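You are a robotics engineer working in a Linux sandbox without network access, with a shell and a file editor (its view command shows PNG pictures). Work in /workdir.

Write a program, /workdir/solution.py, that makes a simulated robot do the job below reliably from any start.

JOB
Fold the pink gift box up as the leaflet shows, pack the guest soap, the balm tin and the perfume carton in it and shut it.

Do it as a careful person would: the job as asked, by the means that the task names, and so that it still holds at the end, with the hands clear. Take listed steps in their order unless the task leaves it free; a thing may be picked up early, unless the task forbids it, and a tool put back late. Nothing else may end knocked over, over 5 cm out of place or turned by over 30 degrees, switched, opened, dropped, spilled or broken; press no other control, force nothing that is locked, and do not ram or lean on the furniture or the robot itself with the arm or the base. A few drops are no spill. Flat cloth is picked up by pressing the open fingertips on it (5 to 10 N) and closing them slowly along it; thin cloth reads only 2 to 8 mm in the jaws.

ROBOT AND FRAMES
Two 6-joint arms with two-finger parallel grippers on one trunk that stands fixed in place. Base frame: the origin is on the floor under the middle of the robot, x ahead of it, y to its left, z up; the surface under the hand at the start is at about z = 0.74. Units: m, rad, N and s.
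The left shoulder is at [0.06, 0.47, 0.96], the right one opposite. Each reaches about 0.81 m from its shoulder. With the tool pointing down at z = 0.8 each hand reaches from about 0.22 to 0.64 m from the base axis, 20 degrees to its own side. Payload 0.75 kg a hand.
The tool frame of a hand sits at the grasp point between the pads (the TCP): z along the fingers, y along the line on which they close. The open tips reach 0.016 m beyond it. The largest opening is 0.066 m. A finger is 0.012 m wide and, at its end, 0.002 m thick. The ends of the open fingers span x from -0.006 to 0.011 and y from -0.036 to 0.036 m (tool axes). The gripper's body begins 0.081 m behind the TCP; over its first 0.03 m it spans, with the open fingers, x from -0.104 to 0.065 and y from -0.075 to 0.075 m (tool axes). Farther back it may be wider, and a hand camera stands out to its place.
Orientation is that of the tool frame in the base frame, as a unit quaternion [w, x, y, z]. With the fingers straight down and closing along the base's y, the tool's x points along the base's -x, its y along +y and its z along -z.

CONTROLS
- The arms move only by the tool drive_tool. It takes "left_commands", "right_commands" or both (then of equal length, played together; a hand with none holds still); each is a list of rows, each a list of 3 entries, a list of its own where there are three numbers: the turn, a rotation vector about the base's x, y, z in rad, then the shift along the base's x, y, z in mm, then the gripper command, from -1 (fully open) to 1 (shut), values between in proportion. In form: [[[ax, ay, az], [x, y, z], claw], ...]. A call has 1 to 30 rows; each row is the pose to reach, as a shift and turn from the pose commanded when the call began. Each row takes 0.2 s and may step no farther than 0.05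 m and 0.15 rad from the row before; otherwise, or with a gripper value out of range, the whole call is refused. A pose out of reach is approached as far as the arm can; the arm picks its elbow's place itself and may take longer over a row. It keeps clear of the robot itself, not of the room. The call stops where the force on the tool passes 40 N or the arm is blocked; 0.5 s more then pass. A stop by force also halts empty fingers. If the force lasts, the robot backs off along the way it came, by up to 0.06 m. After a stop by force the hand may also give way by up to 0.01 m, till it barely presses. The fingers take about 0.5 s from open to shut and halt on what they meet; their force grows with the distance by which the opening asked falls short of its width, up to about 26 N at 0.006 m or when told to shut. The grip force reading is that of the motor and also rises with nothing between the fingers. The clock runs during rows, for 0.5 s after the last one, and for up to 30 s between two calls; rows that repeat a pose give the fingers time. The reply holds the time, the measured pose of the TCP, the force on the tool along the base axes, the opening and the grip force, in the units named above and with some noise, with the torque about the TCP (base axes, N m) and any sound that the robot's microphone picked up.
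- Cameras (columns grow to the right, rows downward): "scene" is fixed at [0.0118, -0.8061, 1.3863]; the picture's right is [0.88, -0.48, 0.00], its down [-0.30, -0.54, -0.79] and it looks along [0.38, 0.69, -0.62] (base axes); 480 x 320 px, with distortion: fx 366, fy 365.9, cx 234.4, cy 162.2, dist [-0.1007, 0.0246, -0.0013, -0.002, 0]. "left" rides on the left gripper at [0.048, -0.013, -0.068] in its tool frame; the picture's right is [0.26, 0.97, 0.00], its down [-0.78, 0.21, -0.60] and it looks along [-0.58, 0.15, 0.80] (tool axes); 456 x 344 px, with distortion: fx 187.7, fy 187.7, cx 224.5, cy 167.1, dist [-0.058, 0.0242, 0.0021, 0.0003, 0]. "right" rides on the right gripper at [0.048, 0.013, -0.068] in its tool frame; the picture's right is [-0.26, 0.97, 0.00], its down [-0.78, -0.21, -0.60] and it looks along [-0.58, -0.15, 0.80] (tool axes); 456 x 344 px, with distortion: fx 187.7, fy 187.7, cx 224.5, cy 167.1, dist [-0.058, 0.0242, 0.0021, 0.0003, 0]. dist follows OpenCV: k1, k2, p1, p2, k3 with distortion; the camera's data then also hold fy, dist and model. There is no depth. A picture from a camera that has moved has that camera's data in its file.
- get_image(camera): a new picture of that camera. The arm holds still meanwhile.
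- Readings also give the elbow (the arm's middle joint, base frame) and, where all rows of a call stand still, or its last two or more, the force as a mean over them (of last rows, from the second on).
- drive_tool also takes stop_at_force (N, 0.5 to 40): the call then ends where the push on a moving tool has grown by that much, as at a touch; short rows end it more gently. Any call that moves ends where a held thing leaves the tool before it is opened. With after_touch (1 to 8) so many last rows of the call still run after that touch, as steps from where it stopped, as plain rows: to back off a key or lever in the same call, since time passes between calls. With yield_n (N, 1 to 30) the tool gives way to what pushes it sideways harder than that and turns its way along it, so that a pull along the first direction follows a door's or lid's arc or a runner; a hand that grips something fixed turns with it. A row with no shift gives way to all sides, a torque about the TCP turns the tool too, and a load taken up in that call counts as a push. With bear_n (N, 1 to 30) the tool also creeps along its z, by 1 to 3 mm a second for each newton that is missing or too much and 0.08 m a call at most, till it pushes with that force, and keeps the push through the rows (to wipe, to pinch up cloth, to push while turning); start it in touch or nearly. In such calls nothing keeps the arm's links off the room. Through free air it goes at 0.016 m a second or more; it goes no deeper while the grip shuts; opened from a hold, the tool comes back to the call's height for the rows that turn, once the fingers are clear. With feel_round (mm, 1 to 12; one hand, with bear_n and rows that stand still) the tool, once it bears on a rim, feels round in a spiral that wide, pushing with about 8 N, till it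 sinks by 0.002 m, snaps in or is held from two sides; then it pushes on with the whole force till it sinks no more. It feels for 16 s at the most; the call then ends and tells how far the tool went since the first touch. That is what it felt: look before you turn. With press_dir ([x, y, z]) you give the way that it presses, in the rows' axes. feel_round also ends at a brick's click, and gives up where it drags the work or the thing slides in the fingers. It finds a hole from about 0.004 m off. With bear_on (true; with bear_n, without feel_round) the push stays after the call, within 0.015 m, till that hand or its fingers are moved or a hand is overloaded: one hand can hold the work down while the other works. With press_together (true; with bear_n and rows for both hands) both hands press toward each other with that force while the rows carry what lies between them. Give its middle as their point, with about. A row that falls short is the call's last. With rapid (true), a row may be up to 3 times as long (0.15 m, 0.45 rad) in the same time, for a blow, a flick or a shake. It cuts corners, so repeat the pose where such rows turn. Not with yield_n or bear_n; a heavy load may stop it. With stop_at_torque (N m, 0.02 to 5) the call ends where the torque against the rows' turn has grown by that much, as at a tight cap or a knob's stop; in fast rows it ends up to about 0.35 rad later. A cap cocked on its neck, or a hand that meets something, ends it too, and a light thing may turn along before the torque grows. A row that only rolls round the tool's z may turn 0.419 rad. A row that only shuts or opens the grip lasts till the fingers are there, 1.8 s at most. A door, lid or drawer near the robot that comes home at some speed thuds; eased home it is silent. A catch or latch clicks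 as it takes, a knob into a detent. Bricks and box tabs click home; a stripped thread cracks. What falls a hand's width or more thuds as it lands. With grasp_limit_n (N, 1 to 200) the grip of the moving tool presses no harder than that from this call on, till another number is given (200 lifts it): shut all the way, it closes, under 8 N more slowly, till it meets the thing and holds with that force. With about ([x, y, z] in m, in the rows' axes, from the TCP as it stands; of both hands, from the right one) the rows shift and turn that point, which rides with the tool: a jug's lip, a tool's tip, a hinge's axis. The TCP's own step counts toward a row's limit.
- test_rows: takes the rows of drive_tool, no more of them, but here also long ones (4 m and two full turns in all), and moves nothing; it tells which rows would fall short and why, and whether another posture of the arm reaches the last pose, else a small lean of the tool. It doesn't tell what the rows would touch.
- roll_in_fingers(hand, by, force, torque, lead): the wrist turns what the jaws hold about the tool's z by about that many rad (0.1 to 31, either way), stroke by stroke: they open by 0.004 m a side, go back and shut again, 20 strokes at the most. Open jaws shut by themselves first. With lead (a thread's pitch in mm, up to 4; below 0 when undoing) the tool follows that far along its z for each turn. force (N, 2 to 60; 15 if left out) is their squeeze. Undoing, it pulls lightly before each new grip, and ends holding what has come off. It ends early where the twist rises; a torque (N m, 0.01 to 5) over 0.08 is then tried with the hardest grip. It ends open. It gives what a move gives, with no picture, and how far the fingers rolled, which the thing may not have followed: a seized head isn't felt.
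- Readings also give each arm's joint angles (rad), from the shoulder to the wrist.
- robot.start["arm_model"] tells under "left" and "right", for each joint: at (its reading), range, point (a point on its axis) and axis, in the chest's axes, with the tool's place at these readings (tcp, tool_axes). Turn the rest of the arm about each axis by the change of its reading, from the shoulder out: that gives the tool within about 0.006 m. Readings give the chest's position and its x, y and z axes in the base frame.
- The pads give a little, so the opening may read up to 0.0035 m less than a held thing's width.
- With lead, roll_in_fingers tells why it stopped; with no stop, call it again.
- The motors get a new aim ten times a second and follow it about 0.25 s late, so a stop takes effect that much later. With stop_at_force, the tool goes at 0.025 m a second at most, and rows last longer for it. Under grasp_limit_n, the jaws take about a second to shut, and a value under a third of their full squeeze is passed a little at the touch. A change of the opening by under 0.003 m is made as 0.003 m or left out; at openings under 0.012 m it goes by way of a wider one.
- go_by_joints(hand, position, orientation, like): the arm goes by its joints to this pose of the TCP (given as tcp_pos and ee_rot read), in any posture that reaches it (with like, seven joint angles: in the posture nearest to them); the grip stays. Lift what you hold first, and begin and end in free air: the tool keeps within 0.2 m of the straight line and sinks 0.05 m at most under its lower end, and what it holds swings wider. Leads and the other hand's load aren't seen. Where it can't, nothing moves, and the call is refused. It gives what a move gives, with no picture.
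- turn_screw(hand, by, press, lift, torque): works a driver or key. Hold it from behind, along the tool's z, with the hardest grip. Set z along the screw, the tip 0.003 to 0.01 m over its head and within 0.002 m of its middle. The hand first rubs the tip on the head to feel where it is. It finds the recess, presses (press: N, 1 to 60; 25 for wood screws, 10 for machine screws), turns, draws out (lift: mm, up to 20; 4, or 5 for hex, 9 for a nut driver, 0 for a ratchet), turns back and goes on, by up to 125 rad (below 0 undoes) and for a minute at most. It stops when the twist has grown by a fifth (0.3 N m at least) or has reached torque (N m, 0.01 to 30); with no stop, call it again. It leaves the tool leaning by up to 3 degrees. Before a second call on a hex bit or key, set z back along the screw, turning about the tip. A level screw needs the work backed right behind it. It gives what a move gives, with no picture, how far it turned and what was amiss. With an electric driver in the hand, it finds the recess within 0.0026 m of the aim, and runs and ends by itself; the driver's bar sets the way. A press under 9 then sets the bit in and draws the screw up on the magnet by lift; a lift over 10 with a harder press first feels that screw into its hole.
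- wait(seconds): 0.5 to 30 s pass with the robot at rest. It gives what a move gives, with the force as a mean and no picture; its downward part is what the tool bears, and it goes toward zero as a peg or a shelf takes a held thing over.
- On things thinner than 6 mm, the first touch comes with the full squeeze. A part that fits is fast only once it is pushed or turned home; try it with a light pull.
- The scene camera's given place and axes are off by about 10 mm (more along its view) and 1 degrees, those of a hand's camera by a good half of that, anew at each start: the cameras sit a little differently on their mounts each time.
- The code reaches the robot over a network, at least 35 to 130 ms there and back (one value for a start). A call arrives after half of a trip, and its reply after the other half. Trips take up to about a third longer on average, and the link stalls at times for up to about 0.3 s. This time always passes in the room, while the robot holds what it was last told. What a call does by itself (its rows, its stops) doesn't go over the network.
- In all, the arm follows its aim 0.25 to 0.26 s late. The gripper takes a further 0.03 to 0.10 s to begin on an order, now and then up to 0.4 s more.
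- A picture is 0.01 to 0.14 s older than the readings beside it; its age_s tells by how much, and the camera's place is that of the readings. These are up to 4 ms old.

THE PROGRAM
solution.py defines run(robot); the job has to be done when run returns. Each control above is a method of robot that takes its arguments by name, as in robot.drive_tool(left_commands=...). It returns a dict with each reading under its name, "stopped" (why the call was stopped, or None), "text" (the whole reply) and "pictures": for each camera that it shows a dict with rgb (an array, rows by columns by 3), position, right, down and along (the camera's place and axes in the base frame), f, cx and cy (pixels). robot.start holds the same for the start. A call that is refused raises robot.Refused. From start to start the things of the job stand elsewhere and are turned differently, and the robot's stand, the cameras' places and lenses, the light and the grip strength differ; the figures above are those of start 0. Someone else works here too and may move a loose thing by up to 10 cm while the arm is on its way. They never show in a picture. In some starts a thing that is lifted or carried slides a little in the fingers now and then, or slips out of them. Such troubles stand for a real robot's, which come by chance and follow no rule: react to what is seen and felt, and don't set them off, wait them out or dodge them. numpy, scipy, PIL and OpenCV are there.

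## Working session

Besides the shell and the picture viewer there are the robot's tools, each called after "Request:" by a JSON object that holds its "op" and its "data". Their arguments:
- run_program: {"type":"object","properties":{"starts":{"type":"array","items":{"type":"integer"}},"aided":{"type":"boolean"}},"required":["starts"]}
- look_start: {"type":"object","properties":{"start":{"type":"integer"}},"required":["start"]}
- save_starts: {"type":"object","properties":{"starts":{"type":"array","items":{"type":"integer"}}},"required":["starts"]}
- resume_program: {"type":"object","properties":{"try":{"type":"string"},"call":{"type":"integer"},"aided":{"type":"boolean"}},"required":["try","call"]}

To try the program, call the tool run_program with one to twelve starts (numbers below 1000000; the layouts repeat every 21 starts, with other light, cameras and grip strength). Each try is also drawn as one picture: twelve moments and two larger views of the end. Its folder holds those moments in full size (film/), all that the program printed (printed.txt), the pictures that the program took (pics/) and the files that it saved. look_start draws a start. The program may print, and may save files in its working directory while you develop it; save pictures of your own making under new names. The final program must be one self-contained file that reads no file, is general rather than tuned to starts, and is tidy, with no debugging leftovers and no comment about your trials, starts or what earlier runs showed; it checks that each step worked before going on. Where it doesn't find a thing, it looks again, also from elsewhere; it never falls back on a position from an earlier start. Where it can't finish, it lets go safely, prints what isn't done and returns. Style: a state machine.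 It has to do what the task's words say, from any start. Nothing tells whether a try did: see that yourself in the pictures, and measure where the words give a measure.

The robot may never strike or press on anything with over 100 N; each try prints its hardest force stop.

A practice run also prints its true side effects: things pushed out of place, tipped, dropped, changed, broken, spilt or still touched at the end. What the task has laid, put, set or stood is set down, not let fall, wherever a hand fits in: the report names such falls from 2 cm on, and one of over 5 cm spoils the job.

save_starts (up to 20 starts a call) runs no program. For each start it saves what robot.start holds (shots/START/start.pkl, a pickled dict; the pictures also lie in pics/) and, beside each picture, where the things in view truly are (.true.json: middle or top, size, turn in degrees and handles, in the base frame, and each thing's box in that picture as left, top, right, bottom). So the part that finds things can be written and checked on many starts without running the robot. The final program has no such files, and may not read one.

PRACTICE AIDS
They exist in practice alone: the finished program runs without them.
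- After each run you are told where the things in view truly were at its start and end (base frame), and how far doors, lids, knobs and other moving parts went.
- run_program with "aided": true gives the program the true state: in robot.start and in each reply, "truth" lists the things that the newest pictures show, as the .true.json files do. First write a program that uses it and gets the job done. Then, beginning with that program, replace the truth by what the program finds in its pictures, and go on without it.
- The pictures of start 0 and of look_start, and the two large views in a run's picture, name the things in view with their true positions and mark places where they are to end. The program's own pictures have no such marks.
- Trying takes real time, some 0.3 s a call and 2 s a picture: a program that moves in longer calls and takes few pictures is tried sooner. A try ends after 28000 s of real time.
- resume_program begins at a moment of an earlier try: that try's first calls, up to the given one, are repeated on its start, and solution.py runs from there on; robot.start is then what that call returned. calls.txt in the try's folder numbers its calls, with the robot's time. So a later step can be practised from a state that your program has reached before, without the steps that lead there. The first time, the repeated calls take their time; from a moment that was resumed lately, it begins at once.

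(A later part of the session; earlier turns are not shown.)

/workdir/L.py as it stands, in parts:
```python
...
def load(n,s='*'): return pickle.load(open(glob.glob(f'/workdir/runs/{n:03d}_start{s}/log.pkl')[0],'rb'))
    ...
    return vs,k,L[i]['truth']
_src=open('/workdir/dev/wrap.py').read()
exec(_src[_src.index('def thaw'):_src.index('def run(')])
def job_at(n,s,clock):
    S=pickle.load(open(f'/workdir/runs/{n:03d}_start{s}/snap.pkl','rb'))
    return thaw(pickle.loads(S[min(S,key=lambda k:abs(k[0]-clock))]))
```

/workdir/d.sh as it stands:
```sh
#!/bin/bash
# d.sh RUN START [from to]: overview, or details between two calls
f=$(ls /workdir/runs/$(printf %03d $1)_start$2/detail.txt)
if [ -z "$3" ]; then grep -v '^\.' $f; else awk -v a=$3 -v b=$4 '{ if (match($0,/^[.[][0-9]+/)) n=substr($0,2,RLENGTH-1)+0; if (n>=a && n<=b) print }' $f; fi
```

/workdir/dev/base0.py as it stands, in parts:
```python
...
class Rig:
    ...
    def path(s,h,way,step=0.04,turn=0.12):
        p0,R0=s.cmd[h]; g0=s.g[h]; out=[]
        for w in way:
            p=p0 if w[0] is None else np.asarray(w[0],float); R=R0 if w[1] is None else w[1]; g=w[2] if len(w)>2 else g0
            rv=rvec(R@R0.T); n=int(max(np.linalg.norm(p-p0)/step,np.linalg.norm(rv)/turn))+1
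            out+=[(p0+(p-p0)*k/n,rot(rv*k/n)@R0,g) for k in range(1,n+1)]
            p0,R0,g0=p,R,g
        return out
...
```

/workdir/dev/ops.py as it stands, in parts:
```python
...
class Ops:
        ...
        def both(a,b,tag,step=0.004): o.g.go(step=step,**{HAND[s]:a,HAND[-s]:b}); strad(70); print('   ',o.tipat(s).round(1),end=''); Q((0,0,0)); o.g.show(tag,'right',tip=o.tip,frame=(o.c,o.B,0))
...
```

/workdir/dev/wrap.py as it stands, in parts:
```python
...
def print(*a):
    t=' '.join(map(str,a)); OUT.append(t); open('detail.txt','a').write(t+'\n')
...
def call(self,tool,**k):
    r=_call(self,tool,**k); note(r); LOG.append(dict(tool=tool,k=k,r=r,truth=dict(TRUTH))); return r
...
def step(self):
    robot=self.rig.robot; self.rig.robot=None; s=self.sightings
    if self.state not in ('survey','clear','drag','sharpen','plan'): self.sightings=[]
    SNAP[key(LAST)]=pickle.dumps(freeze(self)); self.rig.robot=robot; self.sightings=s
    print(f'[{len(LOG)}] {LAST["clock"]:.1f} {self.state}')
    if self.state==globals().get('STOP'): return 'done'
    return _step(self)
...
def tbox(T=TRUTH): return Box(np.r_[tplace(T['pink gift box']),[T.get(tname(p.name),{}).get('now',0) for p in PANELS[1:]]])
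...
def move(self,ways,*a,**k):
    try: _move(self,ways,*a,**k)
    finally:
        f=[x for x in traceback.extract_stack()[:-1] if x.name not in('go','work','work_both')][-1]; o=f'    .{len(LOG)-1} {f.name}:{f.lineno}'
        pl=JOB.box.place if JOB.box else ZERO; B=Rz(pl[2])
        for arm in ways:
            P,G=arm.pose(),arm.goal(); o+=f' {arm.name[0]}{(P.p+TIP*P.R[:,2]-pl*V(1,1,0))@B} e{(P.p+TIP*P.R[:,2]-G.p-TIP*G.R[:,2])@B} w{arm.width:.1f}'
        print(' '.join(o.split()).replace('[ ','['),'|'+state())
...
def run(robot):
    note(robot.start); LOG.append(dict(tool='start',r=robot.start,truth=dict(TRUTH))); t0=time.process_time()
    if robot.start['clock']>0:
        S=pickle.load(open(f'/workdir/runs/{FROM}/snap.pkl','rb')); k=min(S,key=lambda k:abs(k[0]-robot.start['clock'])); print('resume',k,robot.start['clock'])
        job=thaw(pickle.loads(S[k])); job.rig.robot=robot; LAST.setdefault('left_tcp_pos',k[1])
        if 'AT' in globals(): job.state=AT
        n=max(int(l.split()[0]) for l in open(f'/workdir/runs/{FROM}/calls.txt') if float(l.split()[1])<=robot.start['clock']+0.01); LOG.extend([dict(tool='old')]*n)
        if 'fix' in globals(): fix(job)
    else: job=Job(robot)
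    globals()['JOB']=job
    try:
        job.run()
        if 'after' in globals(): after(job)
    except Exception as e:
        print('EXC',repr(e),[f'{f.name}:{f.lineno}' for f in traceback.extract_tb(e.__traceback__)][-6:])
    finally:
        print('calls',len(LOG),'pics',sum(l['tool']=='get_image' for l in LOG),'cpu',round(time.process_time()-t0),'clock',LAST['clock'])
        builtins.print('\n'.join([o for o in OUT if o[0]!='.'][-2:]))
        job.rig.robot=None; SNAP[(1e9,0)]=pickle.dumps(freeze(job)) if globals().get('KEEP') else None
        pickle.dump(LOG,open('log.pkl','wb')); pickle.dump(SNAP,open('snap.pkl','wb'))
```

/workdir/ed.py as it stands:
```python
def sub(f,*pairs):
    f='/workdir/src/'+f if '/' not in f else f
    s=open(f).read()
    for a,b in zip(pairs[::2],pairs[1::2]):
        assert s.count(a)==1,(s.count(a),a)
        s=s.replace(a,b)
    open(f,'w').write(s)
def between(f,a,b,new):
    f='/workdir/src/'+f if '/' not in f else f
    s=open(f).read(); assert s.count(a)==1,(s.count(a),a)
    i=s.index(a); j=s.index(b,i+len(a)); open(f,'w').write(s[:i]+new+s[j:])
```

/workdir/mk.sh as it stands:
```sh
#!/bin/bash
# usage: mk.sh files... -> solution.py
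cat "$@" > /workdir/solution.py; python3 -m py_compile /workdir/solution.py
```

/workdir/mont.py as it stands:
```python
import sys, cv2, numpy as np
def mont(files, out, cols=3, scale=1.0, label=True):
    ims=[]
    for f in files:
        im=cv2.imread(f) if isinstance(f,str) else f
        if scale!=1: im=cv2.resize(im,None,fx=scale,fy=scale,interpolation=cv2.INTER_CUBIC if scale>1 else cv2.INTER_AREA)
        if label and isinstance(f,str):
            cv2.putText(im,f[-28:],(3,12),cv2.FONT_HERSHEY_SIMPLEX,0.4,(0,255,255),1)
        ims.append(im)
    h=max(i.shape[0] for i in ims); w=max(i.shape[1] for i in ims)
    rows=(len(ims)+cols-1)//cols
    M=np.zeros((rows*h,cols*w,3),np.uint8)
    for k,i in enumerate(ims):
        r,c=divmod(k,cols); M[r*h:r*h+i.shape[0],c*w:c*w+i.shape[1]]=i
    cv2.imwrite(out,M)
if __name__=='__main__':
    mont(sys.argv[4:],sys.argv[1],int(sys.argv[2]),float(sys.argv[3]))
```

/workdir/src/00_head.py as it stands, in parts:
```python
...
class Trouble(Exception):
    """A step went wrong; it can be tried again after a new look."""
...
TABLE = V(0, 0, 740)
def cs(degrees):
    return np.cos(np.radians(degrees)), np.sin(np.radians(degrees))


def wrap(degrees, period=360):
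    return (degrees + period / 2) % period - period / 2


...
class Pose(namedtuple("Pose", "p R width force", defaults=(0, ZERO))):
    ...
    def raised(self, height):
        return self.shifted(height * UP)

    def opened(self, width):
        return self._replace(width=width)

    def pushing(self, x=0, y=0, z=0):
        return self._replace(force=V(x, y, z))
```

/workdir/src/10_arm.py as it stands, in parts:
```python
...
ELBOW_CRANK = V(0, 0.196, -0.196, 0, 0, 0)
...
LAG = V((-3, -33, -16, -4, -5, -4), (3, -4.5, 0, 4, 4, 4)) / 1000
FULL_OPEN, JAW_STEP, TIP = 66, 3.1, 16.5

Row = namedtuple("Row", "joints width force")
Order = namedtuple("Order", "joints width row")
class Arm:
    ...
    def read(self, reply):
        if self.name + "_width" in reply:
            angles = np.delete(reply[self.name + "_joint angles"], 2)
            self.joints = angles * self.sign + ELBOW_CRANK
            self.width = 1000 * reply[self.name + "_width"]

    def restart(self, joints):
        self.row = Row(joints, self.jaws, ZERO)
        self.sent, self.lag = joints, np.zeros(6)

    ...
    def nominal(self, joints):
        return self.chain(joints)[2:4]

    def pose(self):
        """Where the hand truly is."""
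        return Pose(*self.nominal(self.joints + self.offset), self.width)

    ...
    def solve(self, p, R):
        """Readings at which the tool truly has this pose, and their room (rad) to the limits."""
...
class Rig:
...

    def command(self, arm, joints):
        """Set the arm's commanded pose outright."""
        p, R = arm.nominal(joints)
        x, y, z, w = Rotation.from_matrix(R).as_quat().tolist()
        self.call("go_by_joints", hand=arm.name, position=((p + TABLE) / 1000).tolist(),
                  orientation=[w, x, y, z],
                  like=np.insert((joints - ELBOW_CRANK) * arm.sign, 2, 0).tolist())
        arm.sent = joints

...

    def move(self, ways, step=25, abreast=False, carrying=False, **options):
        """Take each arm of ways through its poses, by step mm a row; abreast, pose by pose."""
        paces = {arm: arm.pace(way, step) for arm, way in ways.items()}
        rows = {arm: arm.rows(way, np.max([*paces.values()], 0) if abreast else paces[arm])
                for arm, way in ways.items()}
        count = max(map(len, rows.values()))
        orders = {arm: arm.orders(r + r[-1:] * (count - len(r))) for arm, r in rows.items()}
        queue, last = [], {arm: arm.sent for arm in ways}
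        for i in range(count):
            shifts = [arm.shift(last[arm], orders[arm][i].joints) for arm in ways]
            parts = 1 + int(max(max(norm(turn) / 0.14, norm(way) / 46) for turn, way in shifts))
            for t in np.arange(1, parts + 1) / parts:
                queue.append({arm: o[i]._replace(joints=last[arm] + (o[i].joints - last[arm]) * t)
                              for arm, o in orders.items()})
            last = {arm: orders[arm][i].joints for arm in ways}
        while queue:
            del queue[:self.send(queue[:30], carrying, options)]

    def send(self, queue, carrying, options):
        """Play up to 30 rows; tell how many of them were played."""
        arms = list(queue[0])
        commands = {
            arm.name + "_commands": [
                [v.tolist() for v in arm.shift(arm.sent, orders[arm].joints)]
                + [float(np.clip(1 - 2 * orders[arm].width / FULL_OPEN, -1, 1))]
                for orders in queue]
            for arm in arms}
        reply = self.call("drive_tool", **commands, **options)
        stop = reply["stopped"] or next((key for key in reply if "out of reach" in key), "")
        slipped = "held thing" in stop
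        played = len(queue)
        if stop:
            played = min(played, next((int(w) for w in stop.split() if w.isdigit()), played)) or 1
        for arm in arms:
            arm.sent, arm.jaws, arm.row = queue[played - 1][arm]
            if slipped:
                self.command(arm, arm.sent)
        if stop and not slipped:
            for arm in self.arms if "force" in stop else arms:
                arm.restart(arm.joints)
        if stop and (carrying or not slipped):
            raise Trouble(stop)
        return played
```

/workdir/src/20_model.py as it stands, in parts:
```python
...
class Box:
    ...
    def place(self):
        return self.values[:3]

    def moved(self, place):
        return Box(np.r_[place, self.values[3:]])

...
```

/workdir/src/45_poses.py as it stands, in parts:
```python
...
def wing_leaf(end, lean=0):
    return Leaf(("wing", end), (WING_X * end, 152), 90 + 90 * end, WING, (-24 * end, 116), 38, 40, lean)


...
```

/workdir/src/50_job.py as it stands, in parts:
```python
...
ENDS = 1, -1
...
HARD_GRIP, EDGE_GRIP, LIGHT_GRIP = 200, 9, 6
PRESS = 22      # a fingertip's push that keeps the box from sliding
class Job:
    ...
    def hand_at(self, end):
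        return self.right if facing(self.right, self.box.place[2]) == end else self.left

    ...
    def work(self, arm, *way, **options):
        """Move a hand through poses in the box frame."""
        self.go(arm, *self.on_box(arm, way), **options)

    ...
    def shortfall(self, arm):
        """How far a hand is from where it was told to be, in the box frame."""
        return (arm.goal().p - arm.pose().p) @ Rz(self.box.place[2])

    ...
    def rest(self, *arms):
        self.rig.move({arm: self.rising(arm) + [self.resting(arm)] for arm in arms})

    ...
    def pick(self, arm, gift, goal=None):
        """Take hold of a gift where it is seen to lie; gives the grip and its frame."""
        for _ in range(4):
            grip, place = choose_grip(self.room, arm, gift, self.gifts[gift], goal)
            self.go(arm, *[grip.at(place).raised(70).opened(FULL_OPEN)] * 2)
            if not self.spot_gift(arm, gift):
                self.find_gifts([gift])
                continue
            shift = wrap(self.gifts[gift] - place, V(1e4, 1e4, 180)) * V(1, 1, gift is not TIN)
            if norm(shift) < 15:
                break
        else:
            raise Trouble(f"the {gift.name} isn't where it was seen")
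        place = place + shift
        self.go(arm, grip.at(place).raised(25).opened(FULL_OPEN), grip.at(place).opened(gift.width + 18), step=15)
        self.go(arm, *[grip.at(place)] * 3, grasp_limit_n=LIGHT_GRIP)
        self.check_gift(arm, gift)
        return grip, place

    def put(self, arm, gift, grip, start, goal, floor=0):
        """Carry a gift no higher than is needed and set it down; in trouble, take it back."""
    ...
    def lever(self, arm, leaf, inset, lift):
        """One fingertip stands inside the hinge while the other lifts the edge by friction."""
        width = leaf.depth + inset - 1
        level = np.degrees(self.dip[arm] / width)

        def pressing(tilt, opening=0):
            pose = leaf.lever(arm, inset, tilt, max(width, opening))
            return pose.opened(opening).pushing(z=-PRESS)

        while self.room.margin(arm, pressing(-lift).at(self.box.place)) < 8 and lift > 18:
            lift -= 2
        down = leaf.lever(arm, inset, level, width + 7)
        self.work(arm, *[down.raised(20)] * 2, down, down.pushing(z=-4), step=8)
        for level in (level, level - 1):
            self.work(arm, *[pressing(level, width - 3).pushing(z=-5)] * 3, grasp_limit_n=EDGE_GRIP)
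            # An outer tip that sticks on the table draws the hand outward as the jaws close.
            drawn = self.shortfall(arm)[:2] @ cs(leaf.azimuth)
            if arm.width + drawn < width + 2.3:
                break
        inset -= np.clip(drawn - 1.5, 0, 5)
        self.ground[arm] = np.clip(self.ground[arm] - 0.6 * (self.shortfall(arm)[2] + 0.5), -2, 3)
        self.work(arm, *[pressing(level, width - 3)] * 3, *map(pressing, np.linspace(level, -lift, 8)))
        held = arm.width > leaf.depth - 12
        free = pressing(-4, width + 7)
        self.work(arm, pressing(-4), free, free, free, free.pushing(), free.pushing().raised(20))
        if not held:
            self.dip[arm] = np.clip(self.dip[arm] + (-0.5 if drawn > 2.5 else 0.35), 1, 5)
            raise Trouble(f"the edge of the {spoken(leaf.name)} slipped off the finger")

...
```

```bash
cd /workdir && ./d.sh 58 15 26 46 | cut -c1-140; ./d.sh 58 13 340 425 | grep -E "lever|Trouble|LOOK" | cut -c1-150
```

```text
.27 tour:1423 l[13.6 -56.2 218.2] e[-0.5 -0.7 -0.6] w66.1 |
.29 tour:1423 l[-52.3 -45.9 293.3] e[-0.3 -0.8 2.5] w66.1 |
.31 rest:1363 l[-260.4 -211.4 309.2] e[0.4 -2.7 3.9] w66.1 |
  CAL [12] 1.33 [-7.4  1.3  0.7] [ 0.7 -0.4  0.4  0.4 -0.1 -1.6] [ 1.9 -0.9  0.3 -4.8  2.2 -2.3]
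  GIFT guest soap [545.6 140.8 -63.2] [-7.4 -0.2 -0.2]
  GIFT perfume carton [ 459.4 -250.6   68.5] [-3.6 -0.6 -1.5]
  GIFT balm tin [446.4 202.8  27.5] [-7.6 -1.2 49.5]
[32] 42.4 clear
.32 pick:1522 l[-225. 137.3 77.6] e[-0.5 -1. -0.2] w66.1 |
  GIFT guest soap [550.1 142.5 -62.5] [-2.9  1.5  0.5]
.34 pick:1532 l[-229.3 140. 6.4] e[-1. -1.2 -1.4] w59.8 |
.35 pick:1533 l[-228.5 141.4 6.1] e[-0.2 0.2 -1.6] w55.6 |
Trouble at 'clear': the guest soap isn't in the fingers
[36] 57.4 recover
.36 let_go:1373 l[-213.2 131.1 78.1] e[-0.3 -0.9 -5.6] w65.8 |
.37 rest:1363 r[332.9 154.4 303.2] e[2.9 0.4 0. ] w66.1 |
.39 rest:1363 l[-252.2 -201.7 309.3] e[0.3 -1.3 3.9] w65.8 |
.41 look:1399 r[117.3 3.6 174. ] e[-0.2 -2.2 1. ] w66.1 l[-43.3 -91.1 174.9] e[0.1 1.3 0.8] w65.8 |
  LOOK err[-6.6 -0.2  0.7] mis 0.000  |
[44] 70.4 clear
.44 pick:1522 l[-230.2 139.9 77.1] e[-0.9 0.3 -0.6] w65.8 |
  GIFT guest soap [550.4 142.2 -62.5] [-2.6  1.2  0.5]
.46 pick:1532 l[-229.5 139.3 6.3] e[-0.3 -0.7 -1.4] w59.8 |
  LOOK err[-8.4 -0.6 -0.3] mis 0.001 be- 90/101 w+ 95/92 |
.352 lever:1667 l[-98.5 158.2 5.6] e[0.8 -0.6 1.6] w45.8 |
.353 lever:1669 l[-97.3 159.8 6.2] e[-1.5 1. 1.8] w37.4 | @=(366,1,-89)
.354 lever:1676 l[-88.9 157.9 8.6] e[4.5 -0.9 -4.9] w18.2 | @=(365,3,-89)
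.355 lever:1679 l[-103.2 158.7 23.9] e[-4.4 -0.1 -4.5] w45.4 | @=(367,1,-89)
Trouble at 'wings': the edge of the left wing slipped off the finger
  LOOK err[-9.6  0.8  0.5] mis 0.000 be- 90/101 w- 1/0 |
.366 lever:1667 l[-98.5 158.9 5.9] e[0.8 0.1 1.2] w45.1 |
.367 lever:1669 l[-98.2 159.6 5.7] e[-2.3 0.9 0.7] w36.5 | @=(368,1,-88)
.368 lever:1676 l[-88.8 156.1 7.5] e[5.3 -2.7 -6.2] w8.3 | @=(365,6,-88)
.369 lever:1679 l[-102.9 159.8 23.8] e[-3.4 1. -4.7] w45.8 | @=(369,2,-88)
Trouble at 'wings': the edge of the left wing slipped off the finger
  LOOK err[-8.5 -0.1 -0.1] mis 0.000 be- 90/101 w- 1/0 |
  LOOK err[-8.5  0.3  0.3] mis 0.001 be- 90/101 |
.389 lever:1667 l[-98.5 158.9 6.1] e[0.9 0.1 1.5] w45.4 |
.390 lever:1669 l[-101. 160. 5.7] e[-5.2 1.3 0.8] w37.1 |
.391 lever:1669 l[-99.9 159.7 4.3] e[-4.1 0.9 -1. ] w35.5 |
.392 lever:1676 l[-91.5 157.8 8.3] e[4.4 -1. -4.4] w11.2 | @=(346,3,-89)
.393 lever:1679 l[-103.9 160.1 23.6] e[-2.5 1.3 -4.1] w46.1 | @=(349,-1,-90)
Trouble at 'wings': the edge of the left wing slipped off the finger
  LOOK err[-8.8  1.   0.3] mis 0.000 be- 90/101 w- 2/0 |
.404 lever:1667 l[-99. 157.9 4.9] e[0.3 -0.9 0.8] w45.4 |
.405 lever:1669 l[-97.1 159.1 4.7] e[-1.2 0.3 0.4] w37.4 | @=(350,0,-89)
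.406 lever:1676 l[-88.6 158.4 9.4] e[4.8 -0.4 -3.4] w20.2 | @=(349,1,-89)
.407 lever:1679 l[-102.3 159.3 24.8] e[-3.4 0.5 -2.8] w45.4 | @=(350,0,-89)
Trouble at 'wings': the edge of the left wing slipped off the finger
  LOOK err[-8.7  1.2 -0.4] mis 0.000 be- 90/101 w- 2/0 |
.418 lever:1667 l[-97.4 159.1 6.1] e[1.9 0.3 2.3] w44.8 |
.419 lever:1669 l[-98.4 160.2 5.3] e[-2.5 1.4 1.2] w37.1 | @=(351,1,-89)
.420 lever:1676 l[-91.8 159.1 9.4] e[2.4 0.3 -3.7] w22.4 | @=(350,3,-89)
.421 lever:1679 l[-102. 160.3 25.5] e[-2.3 1.5 -2.6] w45.4 | @=(352,1,-89)
.422 lever:1667 l[-94.5 159.9 5.5] e[0.8 1.1 1.2] w53.1 |
.423 lever:1669 l[-95.3 160.4 4.5] e[-3.5 1.6 -0. ] w44.8 | @=(352,2,-88)
.424 lever:1676 l[-87.4 156.6 10.2] e[2.2 -2.2 -6.3] w22.4 | @=(349,6,-88)
.425 lever:1679 l[-99.1 159.5 23.4] e[-2.4 0.7 -4.7] w53.8 | @=(354,0,-88)
```

```bash
cd /workdir && ./d.sh 58 13 425 440 | cut -c1-150; for r in 057 058; do for d in runs/${r}_start*; do echo "== $d"; awk '/^\[/{st=$3} st=="wings" && /lever:16[0-9][0-9]/ {print}' $d/detail.txt | grep -E "w[+-]=|w([0-9]|[12][0-9])\.[0-9] " | sed 's/@=([^)]*)//' | awk '{printf "%s %s %s; ", substr($3,1,1), $9, $11} END {print ""}'; done; done
```

```text
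.425 lever:1679 l[-99.1 159.5 23.4] e[-2.4 0.7 -4.7] w53.8 | @=(354,0,-88)
.426 look:1399 r[67.3 34.1 174.9] e[1.6 1.4 1.9] w65.9 l[-123.1 35.3 175.4] e[-0.3 1.7 2.6] w65.6 |
  LOOK err[-8.7 -0.2  0.1] mis 0.000 be- 90/101 w- 2/1 |
.429 hover:1382 r[25. 118.4 74.5] e[1. -0.1 1.6] w0.0 |
.430 hovermis 0.000
.431 pin:1391 r[23.2 117.3 1.8] e[-0.8 -1.2 -1.2] w0.0 |
.432 swing:1686 l[-112. 158.7 31.1] e[0.6 -0.5 0.6] w39.7 |
.433 swing:1688 l[-101.4 166.4 16.5] e[-10.7 7.2 -1.7] w40.3 | @=(355,1,-88)
.434 swing:1691 l[-68. 151.6 38.6] e[8.9 -7.6 2.5] w39.7 | w-=2
.435 swing:1693 l[-36.4 152.5 13.3] e[4.9 -6.8 -1.6] w39.4 |
.436 swing:1694 l[-110. 158.8 84.1] e[0.7 -0.5 -1.3] w39.7 |
.437 look:1399 r[63.3 32.1 173.9] e[-0.4 1.8 0.8] w65.9 l[-124.4 36. 174.2] e[0.3 -0.3 1.4] w65.9 |
  LOOK err[-7.8 -0.1 -0.3] mis 0.000 be- 90/101 w- 3/2 |
[440] 1028.7 wings
.440 hover:1382 l[-104. 159.2 69.2] e[0.9 0.4 -1.5] w42.9 |
== runs/057_start1
r w34.8 w+=27; r w45.6 w+=9; r w37.6 w+=42; r -1.5] |; l ] |; l w45.2 w-=9; l w38.0 w-=43; l w53.6 w-=16; 
== runs/057_start14
l w35.3 w+=28; l w46.2 w+=10; l w39.1 w+=48; l w53.6 w+=20; r w35.0 w-=28; r w45.9 w-=9; r w38.7 w-=48; r w53.9 w-=19; 
== runs/057_start26
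r w33.8 w+=26; r w45.3 w+=10; r w40.0 w+=50; r ] |; l w33.8 w-=26; l w45.3 w-=9; l w39.6 w-=48; l w53.6 w-=20; 
== runs/057_start27
r w33.3 w+=24; r ] |; r w37.8 w+=45; r w53.9 w+=17; l w34.3 w-=25; l w45.8 w-=7; l w41.3 w-=44; l -8.1] |; 
== runs/057_start30
r w34.4 w+=26; r w46.2 w+=8; r w38.9 w+=46; r w53.6 w+=19; l w35.2 w-=26; l w45.9 w-=9; l w34.0 w-=36; l w45.5 w-=15; l w36.6 w-=49; l w53.6 w-=21; 
== runs/057_start37
r w34.6 w+=25; r w45.7 w+=7; r w39.2 w+=44; r w53.6 w+=16; l w34.6 w-=26; l ] |; l w40.0 w-=46; l w53.6 w-=17; 
== runs/057_start40
l w36.2 w+=28; l w45.6 w+=10; l -0.7] |; l w54.0 w+=20; r w35.9 w-=28; r w45.6 w-=10; r ] |; r w54.0 w-=21; 
== runs/057_start8
l w34.9 w+=28; l w45.8 w+=10; l w38.6 w+=48; l w54.2 w+=20; r w35.9 w-=28; r w45.6 w-=9; r w40.7 w-=49; r w53.6 w-=19; 
== runs/058_start10

== runs/058_start12
r ] |; r w32.0 w+=27; r -2.9] |; r w38.2 w+=47; r w53.6 w+=19; l w33.8 w-=24; l w46.1 w-=7; l w37.8 w-=43; l w53.3 w-=16; 
== runs/058_start13
r w22.4 ; r w9.0 ; r w32.6 w+=26; r w45.8 w+=10; r -2.5] |; r -4.1] |; l w18.2 ; l w8.3 ; l w11.2 ; l w20.2 ; l w22.4 ; l w22.4 ; l w32.3 w-=27; l w45.8 w-=10; l w36.8 w-=48; l w53.1 w-=21; 
== runs/058_start15

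== runs/058_start18

== runs/058_start2

== runs/058_start20
r -0.4] |; r w46.2 w+=8; r w39.5 w+=46; r w53.6 w+=18; l w35.1 w-=26; l w45.8 w-=9; l w39.7 w-=44; l w53.8 w-=18; 
== runs/058_start27
r w34.7 w+=26; r w45.8 w+=9; r w36.7 w+=45; r w53.6 w+=18; l w35.7 w-=26; l w45.8 w-=8; l w41.3 w-=45; l w54.2 w-=18; 
== runs/058_start5
r w34.6 w+=27; r w45.2 w+=9; r w38.7 w+=47; r -1.3] |; l w35.3 w-=27; l w46.1 w-=9; l w40.1 w-=45; l w53.8 w-=20; 
== runs/058_start6
r w0.0 ; r w33.8 w+=27; r w45.8 w+=10; r -2.7] |; r ] |; l w24.5 ; l -5.1] |; l w33.8 w-=27; l w45.8 w-=10; l w38.2 w-=47; l -3.9] |; 
== runs/058_start7

== runs/058_start9
r w25.2 w+=4; r w41.6 w+=43; r w53.3 w+=14; l w35.9 w-=27; l ] |; l w42.1 w-=44; l ] |; 
```

```bash
cd /workdir && cat > lv.py <<'E'
import re,glob,sys
from L import *
for r in sys.argv[1:]:
  for d in sorted(glob.glob(f'runs/{int(r):03d}_start*')):
    L=open(d+'/detail.txt').read().splitlines(); st=None; out={}
    lean=None
    for i,l in enumerate(L):
        m=re.match(r'\[(\d+)\] (\S+) (\w+)',l)
        if m:
            st=m[3]
            if st=='wings' and lean is None and os.path.exists(d+'/snap.pkl'):
                j=job_at(int(r),d.split('start')[1],float(m[2])); lean=(j.stages[0].lean,j.box.place.round().tolist())
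        if ' lever:' in l and i+1<len(L) and ' lever:' in L[i+1]:
            z=float(re.search(r'\[\S+ +\S+ +([-\d.]+)',L[i+1])[1])
            if z>15: out.setdefault(st,[]).append(l.split()[2][0]+re.search(r' w([\d.]+)',l)[1].split('.')[0])
    print(d[5:],lean,*[k[0]+':'+','.join(v) for k,v in out.items()])
E
python3 lv.py 57 58
```

```text
057_start1 (-12, [297.0, -4.0, -90.0]) s:r44,r48,l44,l48 h:r43,r46 w:r34,r37,l34,l38 f:l33,l36
057_start14 (0, [451.0, -43.0, 90.0]) s:l44,l48,r44,r46 h:r40,r45 w:l35,l39,r35,r38 f:l35,l38
057_start26 (-12, [293.0, -3.0, -89.0]) s:r45,r48,l44,l47 h:r43,r51,r49 w:r33,r40,l33,l39 f:l35,l39
057_start27 (-25, [345.0, -3.0, -89.0]) s:r43,r47,l44,l47 h:r41,r46 w:r33,r37,l34,l41 f:l33,l38
057_start30 (-25, [346.0, -4.0, -90.0]) s:r42,r45,l43,l47 h:r42,r47 w:r34,r38,l35,l34,l36 f:l34,l38
057_start37 (-25, [330.0, -3.0, -90.0]) s:l42,l47,r42,r51,r46 h:r41,r44 w:r34,r43,r39,l34,l45,l40 f:l35,l38
057_start40 (0, [450.0, -2.0, 90.0]) s:r45,r51,r47,l44,l48 h:r41,r50,r44,r41,r49,r46 w:l36,l38,r35,r40 f:l36,l38
057_start8 (0, [449.0, 29.0, 90.0]) s:r43,r52,r48,l43,l46 h:r42,r48,r45 w:l34,l38,r35,r40 f:l34,l38
058_start10 None
058_start12 (-25, [301.0, -0.0, -89.0]) s:r43,r47,l44,l47 h:r41,r45 w:r20,r32,r44,r38,l33,l43,l37 f:l33,l36
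058_start13 (-25, [348.0, -3.0, -89.0]) s:r43,r47,l43,l47 h:r43,r49 w:r22,r9,r32,r37,l18,l8,l11,l20,l22,l22,l32,l36 f:l33,l36
058_start15 None
058_start18 None s:r43,r52,r47,l43,l47 h:r41,r48,r45
058_start2 None s:l43,l48,r44,r48 h:r42,r47
058_start20 (-25, [344.0, -1.0, -90.0]) s:l43,l51,l45,r44,r47 h:r42,r49,r47 w:r34,r43,r39,l35,l43,l39 f:l34,l38
058_start27 (-25, [340.0, -3.0, -89.0]) s:r43,r47,l45,l49 h:r42,r47 w:r34,r36,l35,l45,l41 f:l33,l38
058_start5 (-12, [294.0, -2.0, -91.0]) s:r44,r47,l43,l46 h:r42,r49,r47 w:r34,r38,l35,l40 f:l36,l40
058_start6 (-25, [331.0, -1.0, -89.0]) s:r43,r47,l43,l47 h:r41,r46 w:r0,r33,r37,l24,l23,l33,l38 f:l33,l36
058_start7 None s:r43,r46,l44,l48 h:r42,r48,r46
058_start9 (-25, [345.0, -4.0, -90.0]) s:r45,r49,l43,l46 h:r42,r47 w:r25,r46,r41,l35,l46,l42 f:l31,l35
```

```bash
cd /workdir && cat > e1.py <<'E'
from ed import *
between('10_arm.py','    def command(self, arm, joints):','    def move(self, ways',
'''    def command(self, arm):
        """Command outright the angles last sent to an arm; gives the reason of a stop, if any."""
        p, R = arm.nominal(arm.sent)
        x, y, z, w = Rotation.from_matrix(R).as_quat().tolist()
        like = np.insert((arm.sent - ELBOW_CRANK) * arm.sign, 2, 0).tolist()
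        return self.call("go_by_joints", hand=arm.name, position=((p + TABLE) / 1000).tolist(),
                         orientation=[w, x, y, z], like=like)["stopped"]

    def insist(self, *arms):
        """Command the arms until that holds: at a slip the robot drops the commands of both."""
        for _ in range(5):
            stop = next(filter(None, map(self.command, arms)), None)
            if not stop:
                return
            if SLIP not in stop:
                break
            arms = self.arms
        for arm in self.arms:
            arm.restart(arm.joints)
        raise Trouble(stop)

    def jump(self, arm, pose):
        arm.restart(arm.solve(pose.p, pose.R)[0])
        self.insist(arm)

''')
sub('10_arm.py','slipped = "held thing" in stop','slipped = SLIP in stop',
'''            if slipped:
                self.command(arm, arm.sent)
        if stop and not slipped:
''','''        if slipped:
            self.insist(*self.arms)
        elif stop:
''',
'FULL_OPEN, JAW_STEP, TIP = 66, 3.1, 16.5\n','FULL_OPEN, JAW_STEP, TIP = 66, 3.1, 16.5\nSLIP = "the held thing left the tool"\n')
sub('50_job.py','held = arm.width > leaf.depth - 12','held = arm.width > 0.85 * leaf.depth',
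'''grasp_limit_n=LIGHT_GRIP)
''','''grasp_limit_n=LIGHT_GRIP)
        for _ in range(5):
            if arm.width > gift.width + 1:
                self.rig.call("wait", seconds=0.6)
''')
sub('/workdir/dev/wrap.py',"if self.state not in ('survey','clear','drag','sharpen','plan'): self.sightings=[]","if not globals().get('SIGHT'): self.sightings=[]")
E
python3 e1.py; grep -h "pick:1533" runs/05[78]_start*/detail.txt | awk '{print $9}' | sort | uniq -c | awk '{printf "%s x%s ", $2,$1}'; ./d.sh 58 13 | grep -E "wings" | head -3; ./d.sh 58 6 | grep -E "wings" | head -3; python3 - <<'E'
from L import *
L=load(58,13)
print([ (l['tool'],l['r'].get('stopped','NOKEY')) for l in L if l['tool'] in('go_by_joints',)][:3])
E
```

```text
-0.7] x2 -0.8] x1 -1.8] x1 -2.8] x1 ] x6 w0.0 x3 w33.5 x5 w33.6 x7 w41.4 x1 w41.5 x1 w41.6 x9 w41.8 x2 w41.9 x1 w42.2 x1 w42.3 x1 w42.4 x2 w42.6 x1 w42.8 x3 w42.9 x1 w43.0 x2 w43.3 x2 w43.4 x2 w55.6 x1 [307] 707.6 wings
Trouble at 'wings': the edge of the right wing slipped off the finger
[326] 756.8 wings
[324] 763.9 wings
Trouble at 'wings': the edge of the right wing slipped off the finger
[338] 800.0 wings
[('go_by_joints', None), ('go_by_joints', None), ('go_by_joints', None)]
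```

```bash
cd /workdir && cat > e1.py <<'E'
from ed import *
between('10_arm.py','    def command(self, arm):','    def move(self, ways',
'''    def command(self, arm, joints):
        """Set the arm's commanded pose outright; gives the reason of a stop, if any."""
        p, R = arm.nominal(joints)
        x, y, z, w = Rotation.from_matrix(R).as_quat().tolist()
        reply = self.call("go_by_joints", hand=arm.name, position=((p + TABLE) / 1000).tolist(),
                          orientation=[w, x, y, z],
                          like=np.insert((joints - ELBOW_CRANK) * arm.sign, 2, 0).tolist())
        arm.sent = joints
        return reply["stopped"] or ""

    def mend(self, stop, moved):
        """A stop makes the robot drop its commands: give them anew after a slip, else give way."""
        for _ in range(5):
            if SLIP in stop:
                stop = max(self.command(arm, arm.sent) for arm in self.arms)
        if stop:
            for arm in self.arms if "force" in stop or SLIP in stop else moved:
                arm.restart(arm.joints)
            raise Trouble(stop)

    def jump(self, arm, pose):
        """Go to a pose by the joints."""
        stop = self.command(arm, arm.solve(pose.p, pose.R)[0])
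        arm.restart(arm.sent)
        self.mend(stop, [arm])

''')
between('10_arm.py','        slipped = SLIP in stop\n','        return played',
'''        played = len(queue)
        if stop:
            played = min(played, next((int(w) for w in stop.split() if w.isdigit()), played)) or 1
        for arm in arms:
            arm.sent, arm.jaws, arm.row = queue[played - 1][arm]
        self.mend(stop, arms)
        if stop and carrying:
            raise Trouble(stop)
''')
E
python3 e1.py; ./d.sh 58 13 305 345 | cut -c1-130; ./d.sh 58 6 324 332 | cut -c1-130
```

```text
[307] 707.6 tuck
[307] 707.6 wings
.307 hover:1382 r[104.9 156.9 70. ] e[0. -1.9 -0.3] w42.9 |
.308 hovermis 0.001
.309 lever:1667 r[98.2 159.1 4.1] e[-1.1 0.3 0.3] w45.4 |
.310 lever:1669 r[98. 159.7 3.9] e[2.2 0.9 -0.2] w37.4 |
.311 lever:1676 r[89.3 159.8 8.9] e[-4.5 1. -3.1] w22.4 |
.312 lever:1679 r[102. 159.9 21.9] e[2.6 1.1 -5. ] w45.4 | @=(358,-3,-89)
.313 lever:1667 r[94.9 159.8 3.8] e[-0.4 1. 0.4] w53.8 |
.314 lever:1669 r[95.9 160.6 4.3] e[4.1 1.8 0.7] w45.1 | @=(359,-5,-90)
.315 lever:1669 r[94.4 161. 4.1] e[2.6 2.2 0. ] w44.8 | @=(359,-4,-90)
.316 lever:1676 r[83.3 153.9 6.9] e[-5.5 -4.9 -8.4] w9.0 | @=(354,-10,-90)
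.317 lever:1679 r[99. 159.3 22. ] e[3.2 0.5 -4.9] w53.4 | @=(360,-2,-90)
Trouble at 'wings': the edge of the right wing slipped off the finger
[318] 740.2 recover
.318 let_go:1373 r[93.4 129.2 91.7] e[-0.7 -0.9 -3.7] w65.3 |
.319 rest:1363 r[337.3 -78.3 307.6] e[0.2 -1.5 4.1] w65.3 |
.321 rest:1363 l[-346.6 -71.8 307.6] e[-0.9 -0.2 3.7] w65.9 |
.323 look:1399 r[92. -51.8 174.5] e[-0.9 1.8 1.4] w65.3 l[-95.5 -53.4 172.5] e[0.2 -0.6 -0.3] w65.9 |
  LOOK err[-9.6  1.   0.1] mis 0.001 be- 90/101 w+ 0/1 |
[326] 756.8 wings
.326 hover:1382 r[102.4 161.2 68.7] e[-2.5 2.4 -1. ] w42.2 |
.327 hovermis 0.001
.328 lever:1667 r[97.4 158.2 4.9] e[-2. -0.6 2. ] w44.8 |
.329 lever:1669 r[99.9 159. 4.7] e[4. 0.2 1.5] w35.5 | @=(360,-3,-90)
.330 lever:1676 r[97.6 158.5 10.1] e[1.9 -0.3 -2.2] w32.6 | w+=26
.331 lever:1679 r[105.9 159.1 23.9] e[4.7 0.3 -3.4] w45.8 | @=(361,-2,-89) w+=10
.332 lever:1667 r[95.4 157.9 4.4] e[0.1 -0.9 0.8] w54.1 |
.333 lever:1669 r[95.3 158.8 3.6] e[3.4 0. -0.3] w44.5 | @=(361,-2,-90)
.334 lever:1676 r[90.2 158.6 13. ] e[0.6 -0.2 -2.5] w37.1 | @=(361,-3,-90) w+=46
.335 lever:1679 r[100.5 160.3 23. ] e[3.9 1.5 -4.1] w54.1 | @=(364,1,-89) w+=19
.336 look:1399 r[120. 35.2 173.6] e[-0.6 1.6 0.6] w65.9 l[-68.5 33.4 171.7] e[-0.7 0.6 -1.1] w65.9 |
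  LOOK err[-9.9 -0.4 -0.2] mis 0.001 be- 90/101 w+ 18/19 |
.339 hover:1382 l[-24.7 118.6 72.2] e[-0.7 0.1 -1.5] w0.0 |
.340 hovermis 0.002
.341 pin:1391 l[-25.6 117.6 2.6] e[-1.6 -0.9 -1.2] w0.0 |
.342 swing:1686 r[112. 156.6 30.8] e[-0.7 -2.7 1.3] w39.7 |
.343 swing:1688 r[88. 155.8 15.8] e[-2.7 -3.4 -1.5] w40.0 | w+=24
.344 swing:1691 r[78.4 156.7 28.3] e[1.6 -2.6 -6.9] w40.6 | w+=54
.345 swing:1693 r[42.6 159.4 15.4] e[1.3 0.1 1.4] w39.7 | w+=172
[324] 763.9 tuck
[324] 763.9 wings
.324 hover:1382 r[104.5 156.7 69.2] e[-0.4 -2.1 -1.4] w43.0 |
.325 hovermis 0.000
.326 lever:1667 r[96.9 158.3 6.7] e[-2.5 -0.5 2.7] w45.6 |
.327 lever:1669 r[97.6 158.8 5.5] e[1.8 -0. 1.2] w36.1 | @=(338,0,-89)
.328 lever:1676 r[87.9 154.9 5.8] e[-5.6 -3.9 -7.3] w0.0 | @=(336,-5,-90)
.329 lever:1679 r[103. 160.1 24. ] e[4. 1.3 -4. ] w45.5 | @=(339,1,-89)
Trouble at 'wings': the edge of the right wing slipped off the finger
[330] 782.8 recover
.330 let_go:1373 r[97.8 128.9 93.8] e[-0.1 -1.8 -3.5] w57.5 |
.331 rest:1363 r[338.9 -61.9 306.5] e[0.3 -1.7 2.9] w65.5 |
```

```bash
cd /workdir && cat > dev/x1.py <<'E'
FROM='058_start13'; AT='done'
def trial(self,arm,leaf,dip,early=0,grip=9,lift=11,inset=7,press=PRESS):
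    width = leaf.depth + inset - 1
    level = np.degrees(dip / width)
    def pressing(tilt, opening=0):
        pose = leaf.lever(arm, inset, tilt, max(width, opening))
        return pose.opened(opening).pushing(z=-press)
    down = leaf.lever(arm, inset, level, width + 7)
    self.work(arm, *[down.raised(20)] * 2, down, down.pushing(z=-4), step=8)
    for n,level in enumerate((level, level - 1)):
        self.work(arm, *[pressing(level, width - 3).pushing(z=-5)] * 3, grasp_limit_n=grip)
        drawn = self.shortfall(arm)[:2] @ cs(leaf.azimuth)
        if arm.width + drawn < width + 2.3:
            break
    w0=arm.width; ez=self.shortfall(arm)[2]
    inset -= np.clip(drawn - 1.5, 0, 5)
    self.work(arm, *[pressing(level, width - 3)] * 3, *[pressing(level)]*early, *map(pressing, np.linspace(level, -lift, 5)))
    w=arm.width; a=tbox()[leaf.name]
    free = pressing(-4, width + 7)
    self.work(arm, pressing(-4), free, free, free, free.pushing(), free.pushing().raised(20))
    return f"{'OK' if a>7 else '--'}{a:.0f} w{w0:.1f}>{w:.0f} d{drawn:.1f}{'*'*n}"
def after(job):
    off=job.box.place-tbox().place
    for end in ENDS:
        arm=job.hand_at(end); job.rest(*job.arms)
        for name,k in (('base',{}),('early',dict(early=3)),('g14',dict(grip=14))):
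            leaf=wing_leaf(end,-25); o=[]
            job.work(arm,leaf.lever(arm, 0, 6, leaf.depth + 10).raised(67))
            for dip in (2,3,4,5):
                job.box=job.box.moved(tbox().place+off)
                o.append(trial(job,arm,leaf,dip,**k))
            print('T',arm.name,name,' | '.join(o), tbox().place)
E
./mk.sh src/*.py dev/wrap.py dev/x1.py
```

```text
(no output)
```

Request:
{"op": "resume_program", "data": {"try": "058_start13", "call": 306, "aided": true}}

```text
start 13: the program ran to its end; ended at 1046 s after 119 calls; force stops 0; side effects: none; picture: runs/059_start13/film.png
truly, at the start (base frame, m): pink gift box middle [0.314, -0.008, 0.741], turned -85.0 degrees; guest soap middle [0.447, 0.28, 0.749], turned -50.0 degrees; pink gift box inside top [0.316, -0.008, 0.743], turned -85.0 degrees; balm tin middle [0.615, 0.125, 0.749], turned 126.0 degrees; perfume carton middle [0.336, -0.278, 0.75], turned -123.0 degrees; pink gift box right side middle [0.323, -0.114, 0.741], turned to 0.0 degrees (shut 90.0, open 0.0); pink gift box right back ear middle [0.399, -0.108, 0.741], turned to 0.0 degrees (shut 90.0, open 0.0); pink gift box right front ear middle [0.245, -0.121, 0.741], turned to -0.0 degrees (shut 90.0, open 0.0); pink gift box left side middle [0.305, 0.099, 0.741], turned to 0.0 degrees (shut 90.0, open 0.0); pink gift box right lid wing middle [0.473, -0.091, 0.741], turned to 0.0 degrees (shut 90.0, open 0.0); pink gift box back wall middle [0.391, -0.001, 0.741], turned to -0.0 degrees (shut 90.0, open 0.0); pink gift box left back ear middle [0.381, 0.105, 0.741], turned to 0.0 degrees (shut 90.0, open 0.0); pink gift box front wall middle [0.237, -0.014, 0.741], turned to -0.0 degrees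 (shut 90.0, open 0.0); pink gift box wall top middle [0.213, -0.016, 0.741], turned to -0.0 degrees (shut 90.0, open 0.0); pink gift box left front ear middle [0.226, 0.092, 0.741], turned to -0.0 degrees (shut 90.0, open 0.0); pink gift box inner wall middle [0.19, -0.018, 0.741], turned to -0.0 degrees (shut 90.0, open 0.0)
truly, at the end (base frame, m): pink gift box middle [0.381, 0.001, 0.742], turned -88.0 degrees; guest soap middle [0.525, 0.362, 0.749], turned -90.0 degrees; pink gift box inside top [0.382, 0.001, 0.743], turned -88.0 degrees; balm tin middle [0.625, 0.245, 0.749], turned 118.0 degrees; perfume carton middle [0.336, -0.278, 0.75], turned -123.0 degrees; pink gift box left lid wing middle [0.528, 0.104, 0.742], turned to 3.0 degrees (shut 90.0, open 0.0); pink gift box left back ear middle [0.427, 0.066, 0.762], turned to 100.7 degrees (shut 90.0, open 0.0); pink gift box lid middle [0.53, 0.007, 0.742], turned to 0.0 degrees (shut 90.0, open 0.0); pink gift box lid flap middle [0.597, 0.01, 0.742], turned to 0.1 degrees (shut 90.0, open 0.0); pink gift box back wall middle [0.458, 0.004, 0.742], turned to -0.0 degrees (shut 90.0, open 0.0); pink gift box left side middle [0.377, 0.087, 0.762], turned to 89.6 degrees (shut 90.0, open 0.0); pink gift box right back ear middle [0.438, -0.06, 0.762], turned to 86.2 degrees (shut 90.0, open 0.0); pink gift box right lid wing middle [0.536, -0.09, 0.742], turned to 1.8 degrees (shut 90.0, open 0.0); pink gift box inner wall middle [0.331, -0.001, 0.763], turned to 97.6 degrees (shut 90.0, open 0.0); pink gift box wall top middle [0.327, -0.002, 0.783], turned to 81.2 degrees (shut 90.0, open 0.0); pink gift box front wall middle [0.324, -0.002, 0.762], turned to 89.3 degrees (shut 90.0, open 0.0)
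truly, parts that move: pink gift box right side turns from 90 (shut) to 0 (open) degrees: 0 at the start, 0 to 139.4 on the way, 89.4 at the end; pink gift box right back ear turns from 90 (shut) to 0 (open) degrees: 0 at the start, -7.4 to 172 on the way, 86.2 at the end; pink gift box right front ear turns from 90 (shut) to 0 (open) degrees: -0 at the start, -7.4 to 148.8 on the way, 89.5 at the end; pink gift box left side turns from 90 (shut) to 0 (open) degrees: 0 at the start, 0 to 137.5 on the way, 89.6 at the end; pink gift box right lid wing turns from 90 (shut) to 0 (open) degrees: 0 at the start, 0 to 17.7 on the way, 1.8 at the end; pink gift box back wall turns from 90 (shut) to 0 (open) degrees: -0 at the start, -0.3 to 1.5 on the way, -0 at the end; pink gift box left back ear turns from 90 (shut) to 0 (open) degrees: 0 at the start, -4.5 to 172 on the way, 100.7 at the end; pink gift box front wall turns from 90 (shut) to 0 (open) degrees: -0 at the start, -0.1 to 89.8 on the way, 89.3 at the end
T left g14 OK17 w37.1>36 d0.6 | OK19 w36.5>32 d3.1 | OK13 w35.8>29 d5.8* | --0 w36.5>5 d6.5* [381.   1. -88.]
calls 426 pics 0 cpu 1 clock 1045.5
```

```bash
cd /workdir && grep "^T " runs/059_start13/detail.txt
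```

```text
T right base --0 w37.1>29 d1.8 | --0 w36.8>28 d2.4 | OK14 w35.8>31 d4.3* | --0 w36.2>15 d4.9* [358.   0. -90.]
T right early --0 w36.8>19 d0.7 | OK13 w35.2>33 d2.4 | --0 w35.8>20 d3.9* | --0 w36.5>6 d4.4 [360.   3. -89.]
T right g14 OK16 w37.1>36 d1.2 | OK18 w35.8>33 d2.0 | OK12 w37.1>30 d5.7* | OK13 w36.2>28 d4.6* [367.  12. -91.]
T left base --0 w37.1>31 d1.0 | OK15 w35.5>34 d2.8 | --1 w35.5>28 d3.7* | --0 w36.5>20 d6.1* [368.  12. -91.]
T left early OK14 w35.5>35 d0.2 | OK17 w35.2>33 d2.7 | --0 w35.2>14 d7.6* | --0 w36.2>9 d7.5* [372.  10. -90.]
T left g14 OK17 w37.1>36 d0.6 | OK19 w36.5>32 d3.1 | OK13 w35.8>29 d5.8* | --0 w36.5>5 d6.5* [381.   1. -88.]
```

```bash
cd /workdir && python3 - <<'E'
from ed import *
sub('/workdir/dev/x1.py',"(('base',{}),('early',dict(early=3)),('g14',dict(grip=14)))","(('g12',dict(grip=12)),('g14',dict(grip=14)),('g17',dict(grip=17)))","(2,3,4,5)","(1,2,2.5,3.5)","lift=11","lift=10","FROM='058_start13'","FROM=['058_start13','058_start6','058_start12','058_start9']")
sub('/workdir/dev/wrap.py',"        S=pickle.load(open(f'/workdir/runs/{FROM}/snap.pkl'","""        FROM=globals()['FROM']
        if not isinstance(FROM,str): FROM=min(FROM,key=lambda f:min(abs(k[0]-robot.start['clock']) for k in pickle.load(open(f'/workdir/runs/{f}/snap.pkl','rb'))))
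        S=pickle.load(open(f'/workdir/runs/{FROM}/snap.pkl'""")
E
./mk.sh src/*.py dev/wrap.py dev/x1.py
```

```text
(no output)
```

Request:
{"op": "resume_program", "data": {"try": "058_start13", "call": 306, "aided": true}}

```text
start 13: the program ran to its end; ended at 990 s after 113 calls; force stops 0; side effects: none; picture: runs/060_start13/film.png
truly, at the start (base frame, m): pink gift box middle [0.314, -0.008, 0.741], turned -85.0 degrees; guest soap middle [0.447, 0.28, 0.749], turned -50.0 degrees; pink gift box inside top [0.316, -0.008, 0.743], turned -85.0 degrees; balm tin middle [0.615, 0.125, 0.749], turned 126.0 degrees; perfume carton middle [0.336, -0.278, 0.75], turned -123.0 degrees; pink gift box right side middle [0.323, -0.114, 0.741], turned to 0.0 degrees (shut 90.0, open 0.0); pink gift box right back ear middle [0.399, -0.108, 0.741], turned to 0.0 degrees (shut 90.0, open 0.0); pink gift box right front ear middle [0.245, -0.121, 0.741], turned to -0.0 degrees (shut 90.0, open 0.0); pink gift box left side middle [0.305, 0.099, 0.741], turned to 0.0 degrees (shut 90.0, open 0.0); pink gift box right lid wing middle [0.473, -0.091, 0.741], turned to 0.0 degrees (shut 90.0, open 0.0); pink gift box back wall middle [0.391, -0.001, 0.741], turned to -0.0 degrees (shut 90.0, open 0.0); pink gift box left back ear middle [0.381, 0.105, 0.741], turned to 0.0 degrees (shut 90.0, open 0.0); pink gift box front wall middle [0.237, -0.014, 0.741], turned to -0.0 degrees (shut 90.0, open 0.0); pink gift box wall top middle [0.213, -0.016, 0.741], turned to -0.0 degrees (shut 90.0, open 0.0); pink gift box left front ear middle [0.226, 0.092, 0.741], turned to -0.0 degrees (shut 90.0, open 0.0); pink gift box inner wall middle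 [0.19, -0.018, 0.741], turned to -0.0 degrees (shut 90.0, open 0.0)
truly, at the end (base frame, m): pink gift box middle [0.384, 0.0, 0.742], turned -89.0 degrees; guest soap middle [0.525, 0.362, 0.749], turned -90.0 degrees; pink gift box inside top [0.385, 0.0, 0.743], turned -89.0 degrees; balm tin middle [0.625, 0.245, 0.749], turned 118.0 degrees; perfume carton middle [0.336, -0.278, 0.75], turned -123.0 degrees; pink gift box left lid wing middle [0.533, 0.1, 0.742], turned to 1.4 degrees (shut 90.0, open 0.0); pink gift box lid middle [0.533, 0.003, 0.741], turned to 0.0 degrees (shut 90.0, open 0.0); pink gift box left back ear middle [0.431, 0.065, 0.762], turned to 100.8 degrees (shut 90.0, open 0.0); pink gift box lid flap middle [0.6, 0.004, 0.742], turned to 0.5 degrees (shut 90.0, open 0.0); pink gift box back wall middle [0.461, 0.001, 0.742], turned to -0.0 degrees (shut 90.0, open 0.0); pink gift box left side middle [0.382, 0.087, 0.762], turned to 89.6 degrees (shut 90.0, open 0.0); pink gift box right back ear middle [0.44, -0.062, 0.762], turned to 86.2 degrees (shut 90.0, open 0.0); pink gift box right lid wing middle [0.537, -0.094, 0.742], turned to 2.6 degrees (shut 90.0, open 0.0); pink gift box inner wall middle [0.334, -0.001, 0.763], turned to 97.6 degrees (shut 90.0, open 0.0); pink gift box wall top middle [0.33, -0.001, 0.783], turned to 81.2 degrees (shut 90.0, open 0.0); pink gift box front wall middle [0.327, -0.001, 0.762], turned to 89.3 degrees (shut 90.0, open 0.0)
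truly, parts that move: pink gift box right side turns from 90 (shut) to 0 (open) degrees: 0 at the start, 0 to 89.4 on the way, 89.4 at the end; pink gift box right back ear turns from 90 (shut) to 0 (open) degrees: 0 at the start, 0 to 86.3 on the way, 86.2 at the end; pink gift box right front ear turns from 90 (shut) to 0 (open) degrees: -0 at the start, -0 to -0 on the way, -0 at the end; pink gift box left side turns from 90 (shut) to 0 (open) degrees: 0 at the start, 0 to 89.7 on the way, 89.6 at the end; pink gift box right lid wing turns from 90 (shut) to 0 (open) degrees: 0 at the start, 0 to 17.4 on the way, 2.6 at the end; pink gift box back wall turns from 90 (shut) to 0 (open) degrees: -0 at the start, -0.1 to -0 on the way, -0 at the end; pink gift box left back ear turns from 90 (shut) to 0 (open) degrees: 0 at the start, 0 to 101.1 on the way, 100.8 at the end; pink gift box front wall turns from 90 (shut) to 0 (open) degrees: -0 at the start, -0 to 89.3 on the way, 89.3 at the end
T left g17 OK12 w35.8>31 d-0.0 | OK15 w37.1>35 d1.6 | OK16 w36.5>31 d0.9 | OK15 w36.2>31 d4.0 [384.   0. -89.]
calls 420 pics 0 cpu 2 clock 990.4
```

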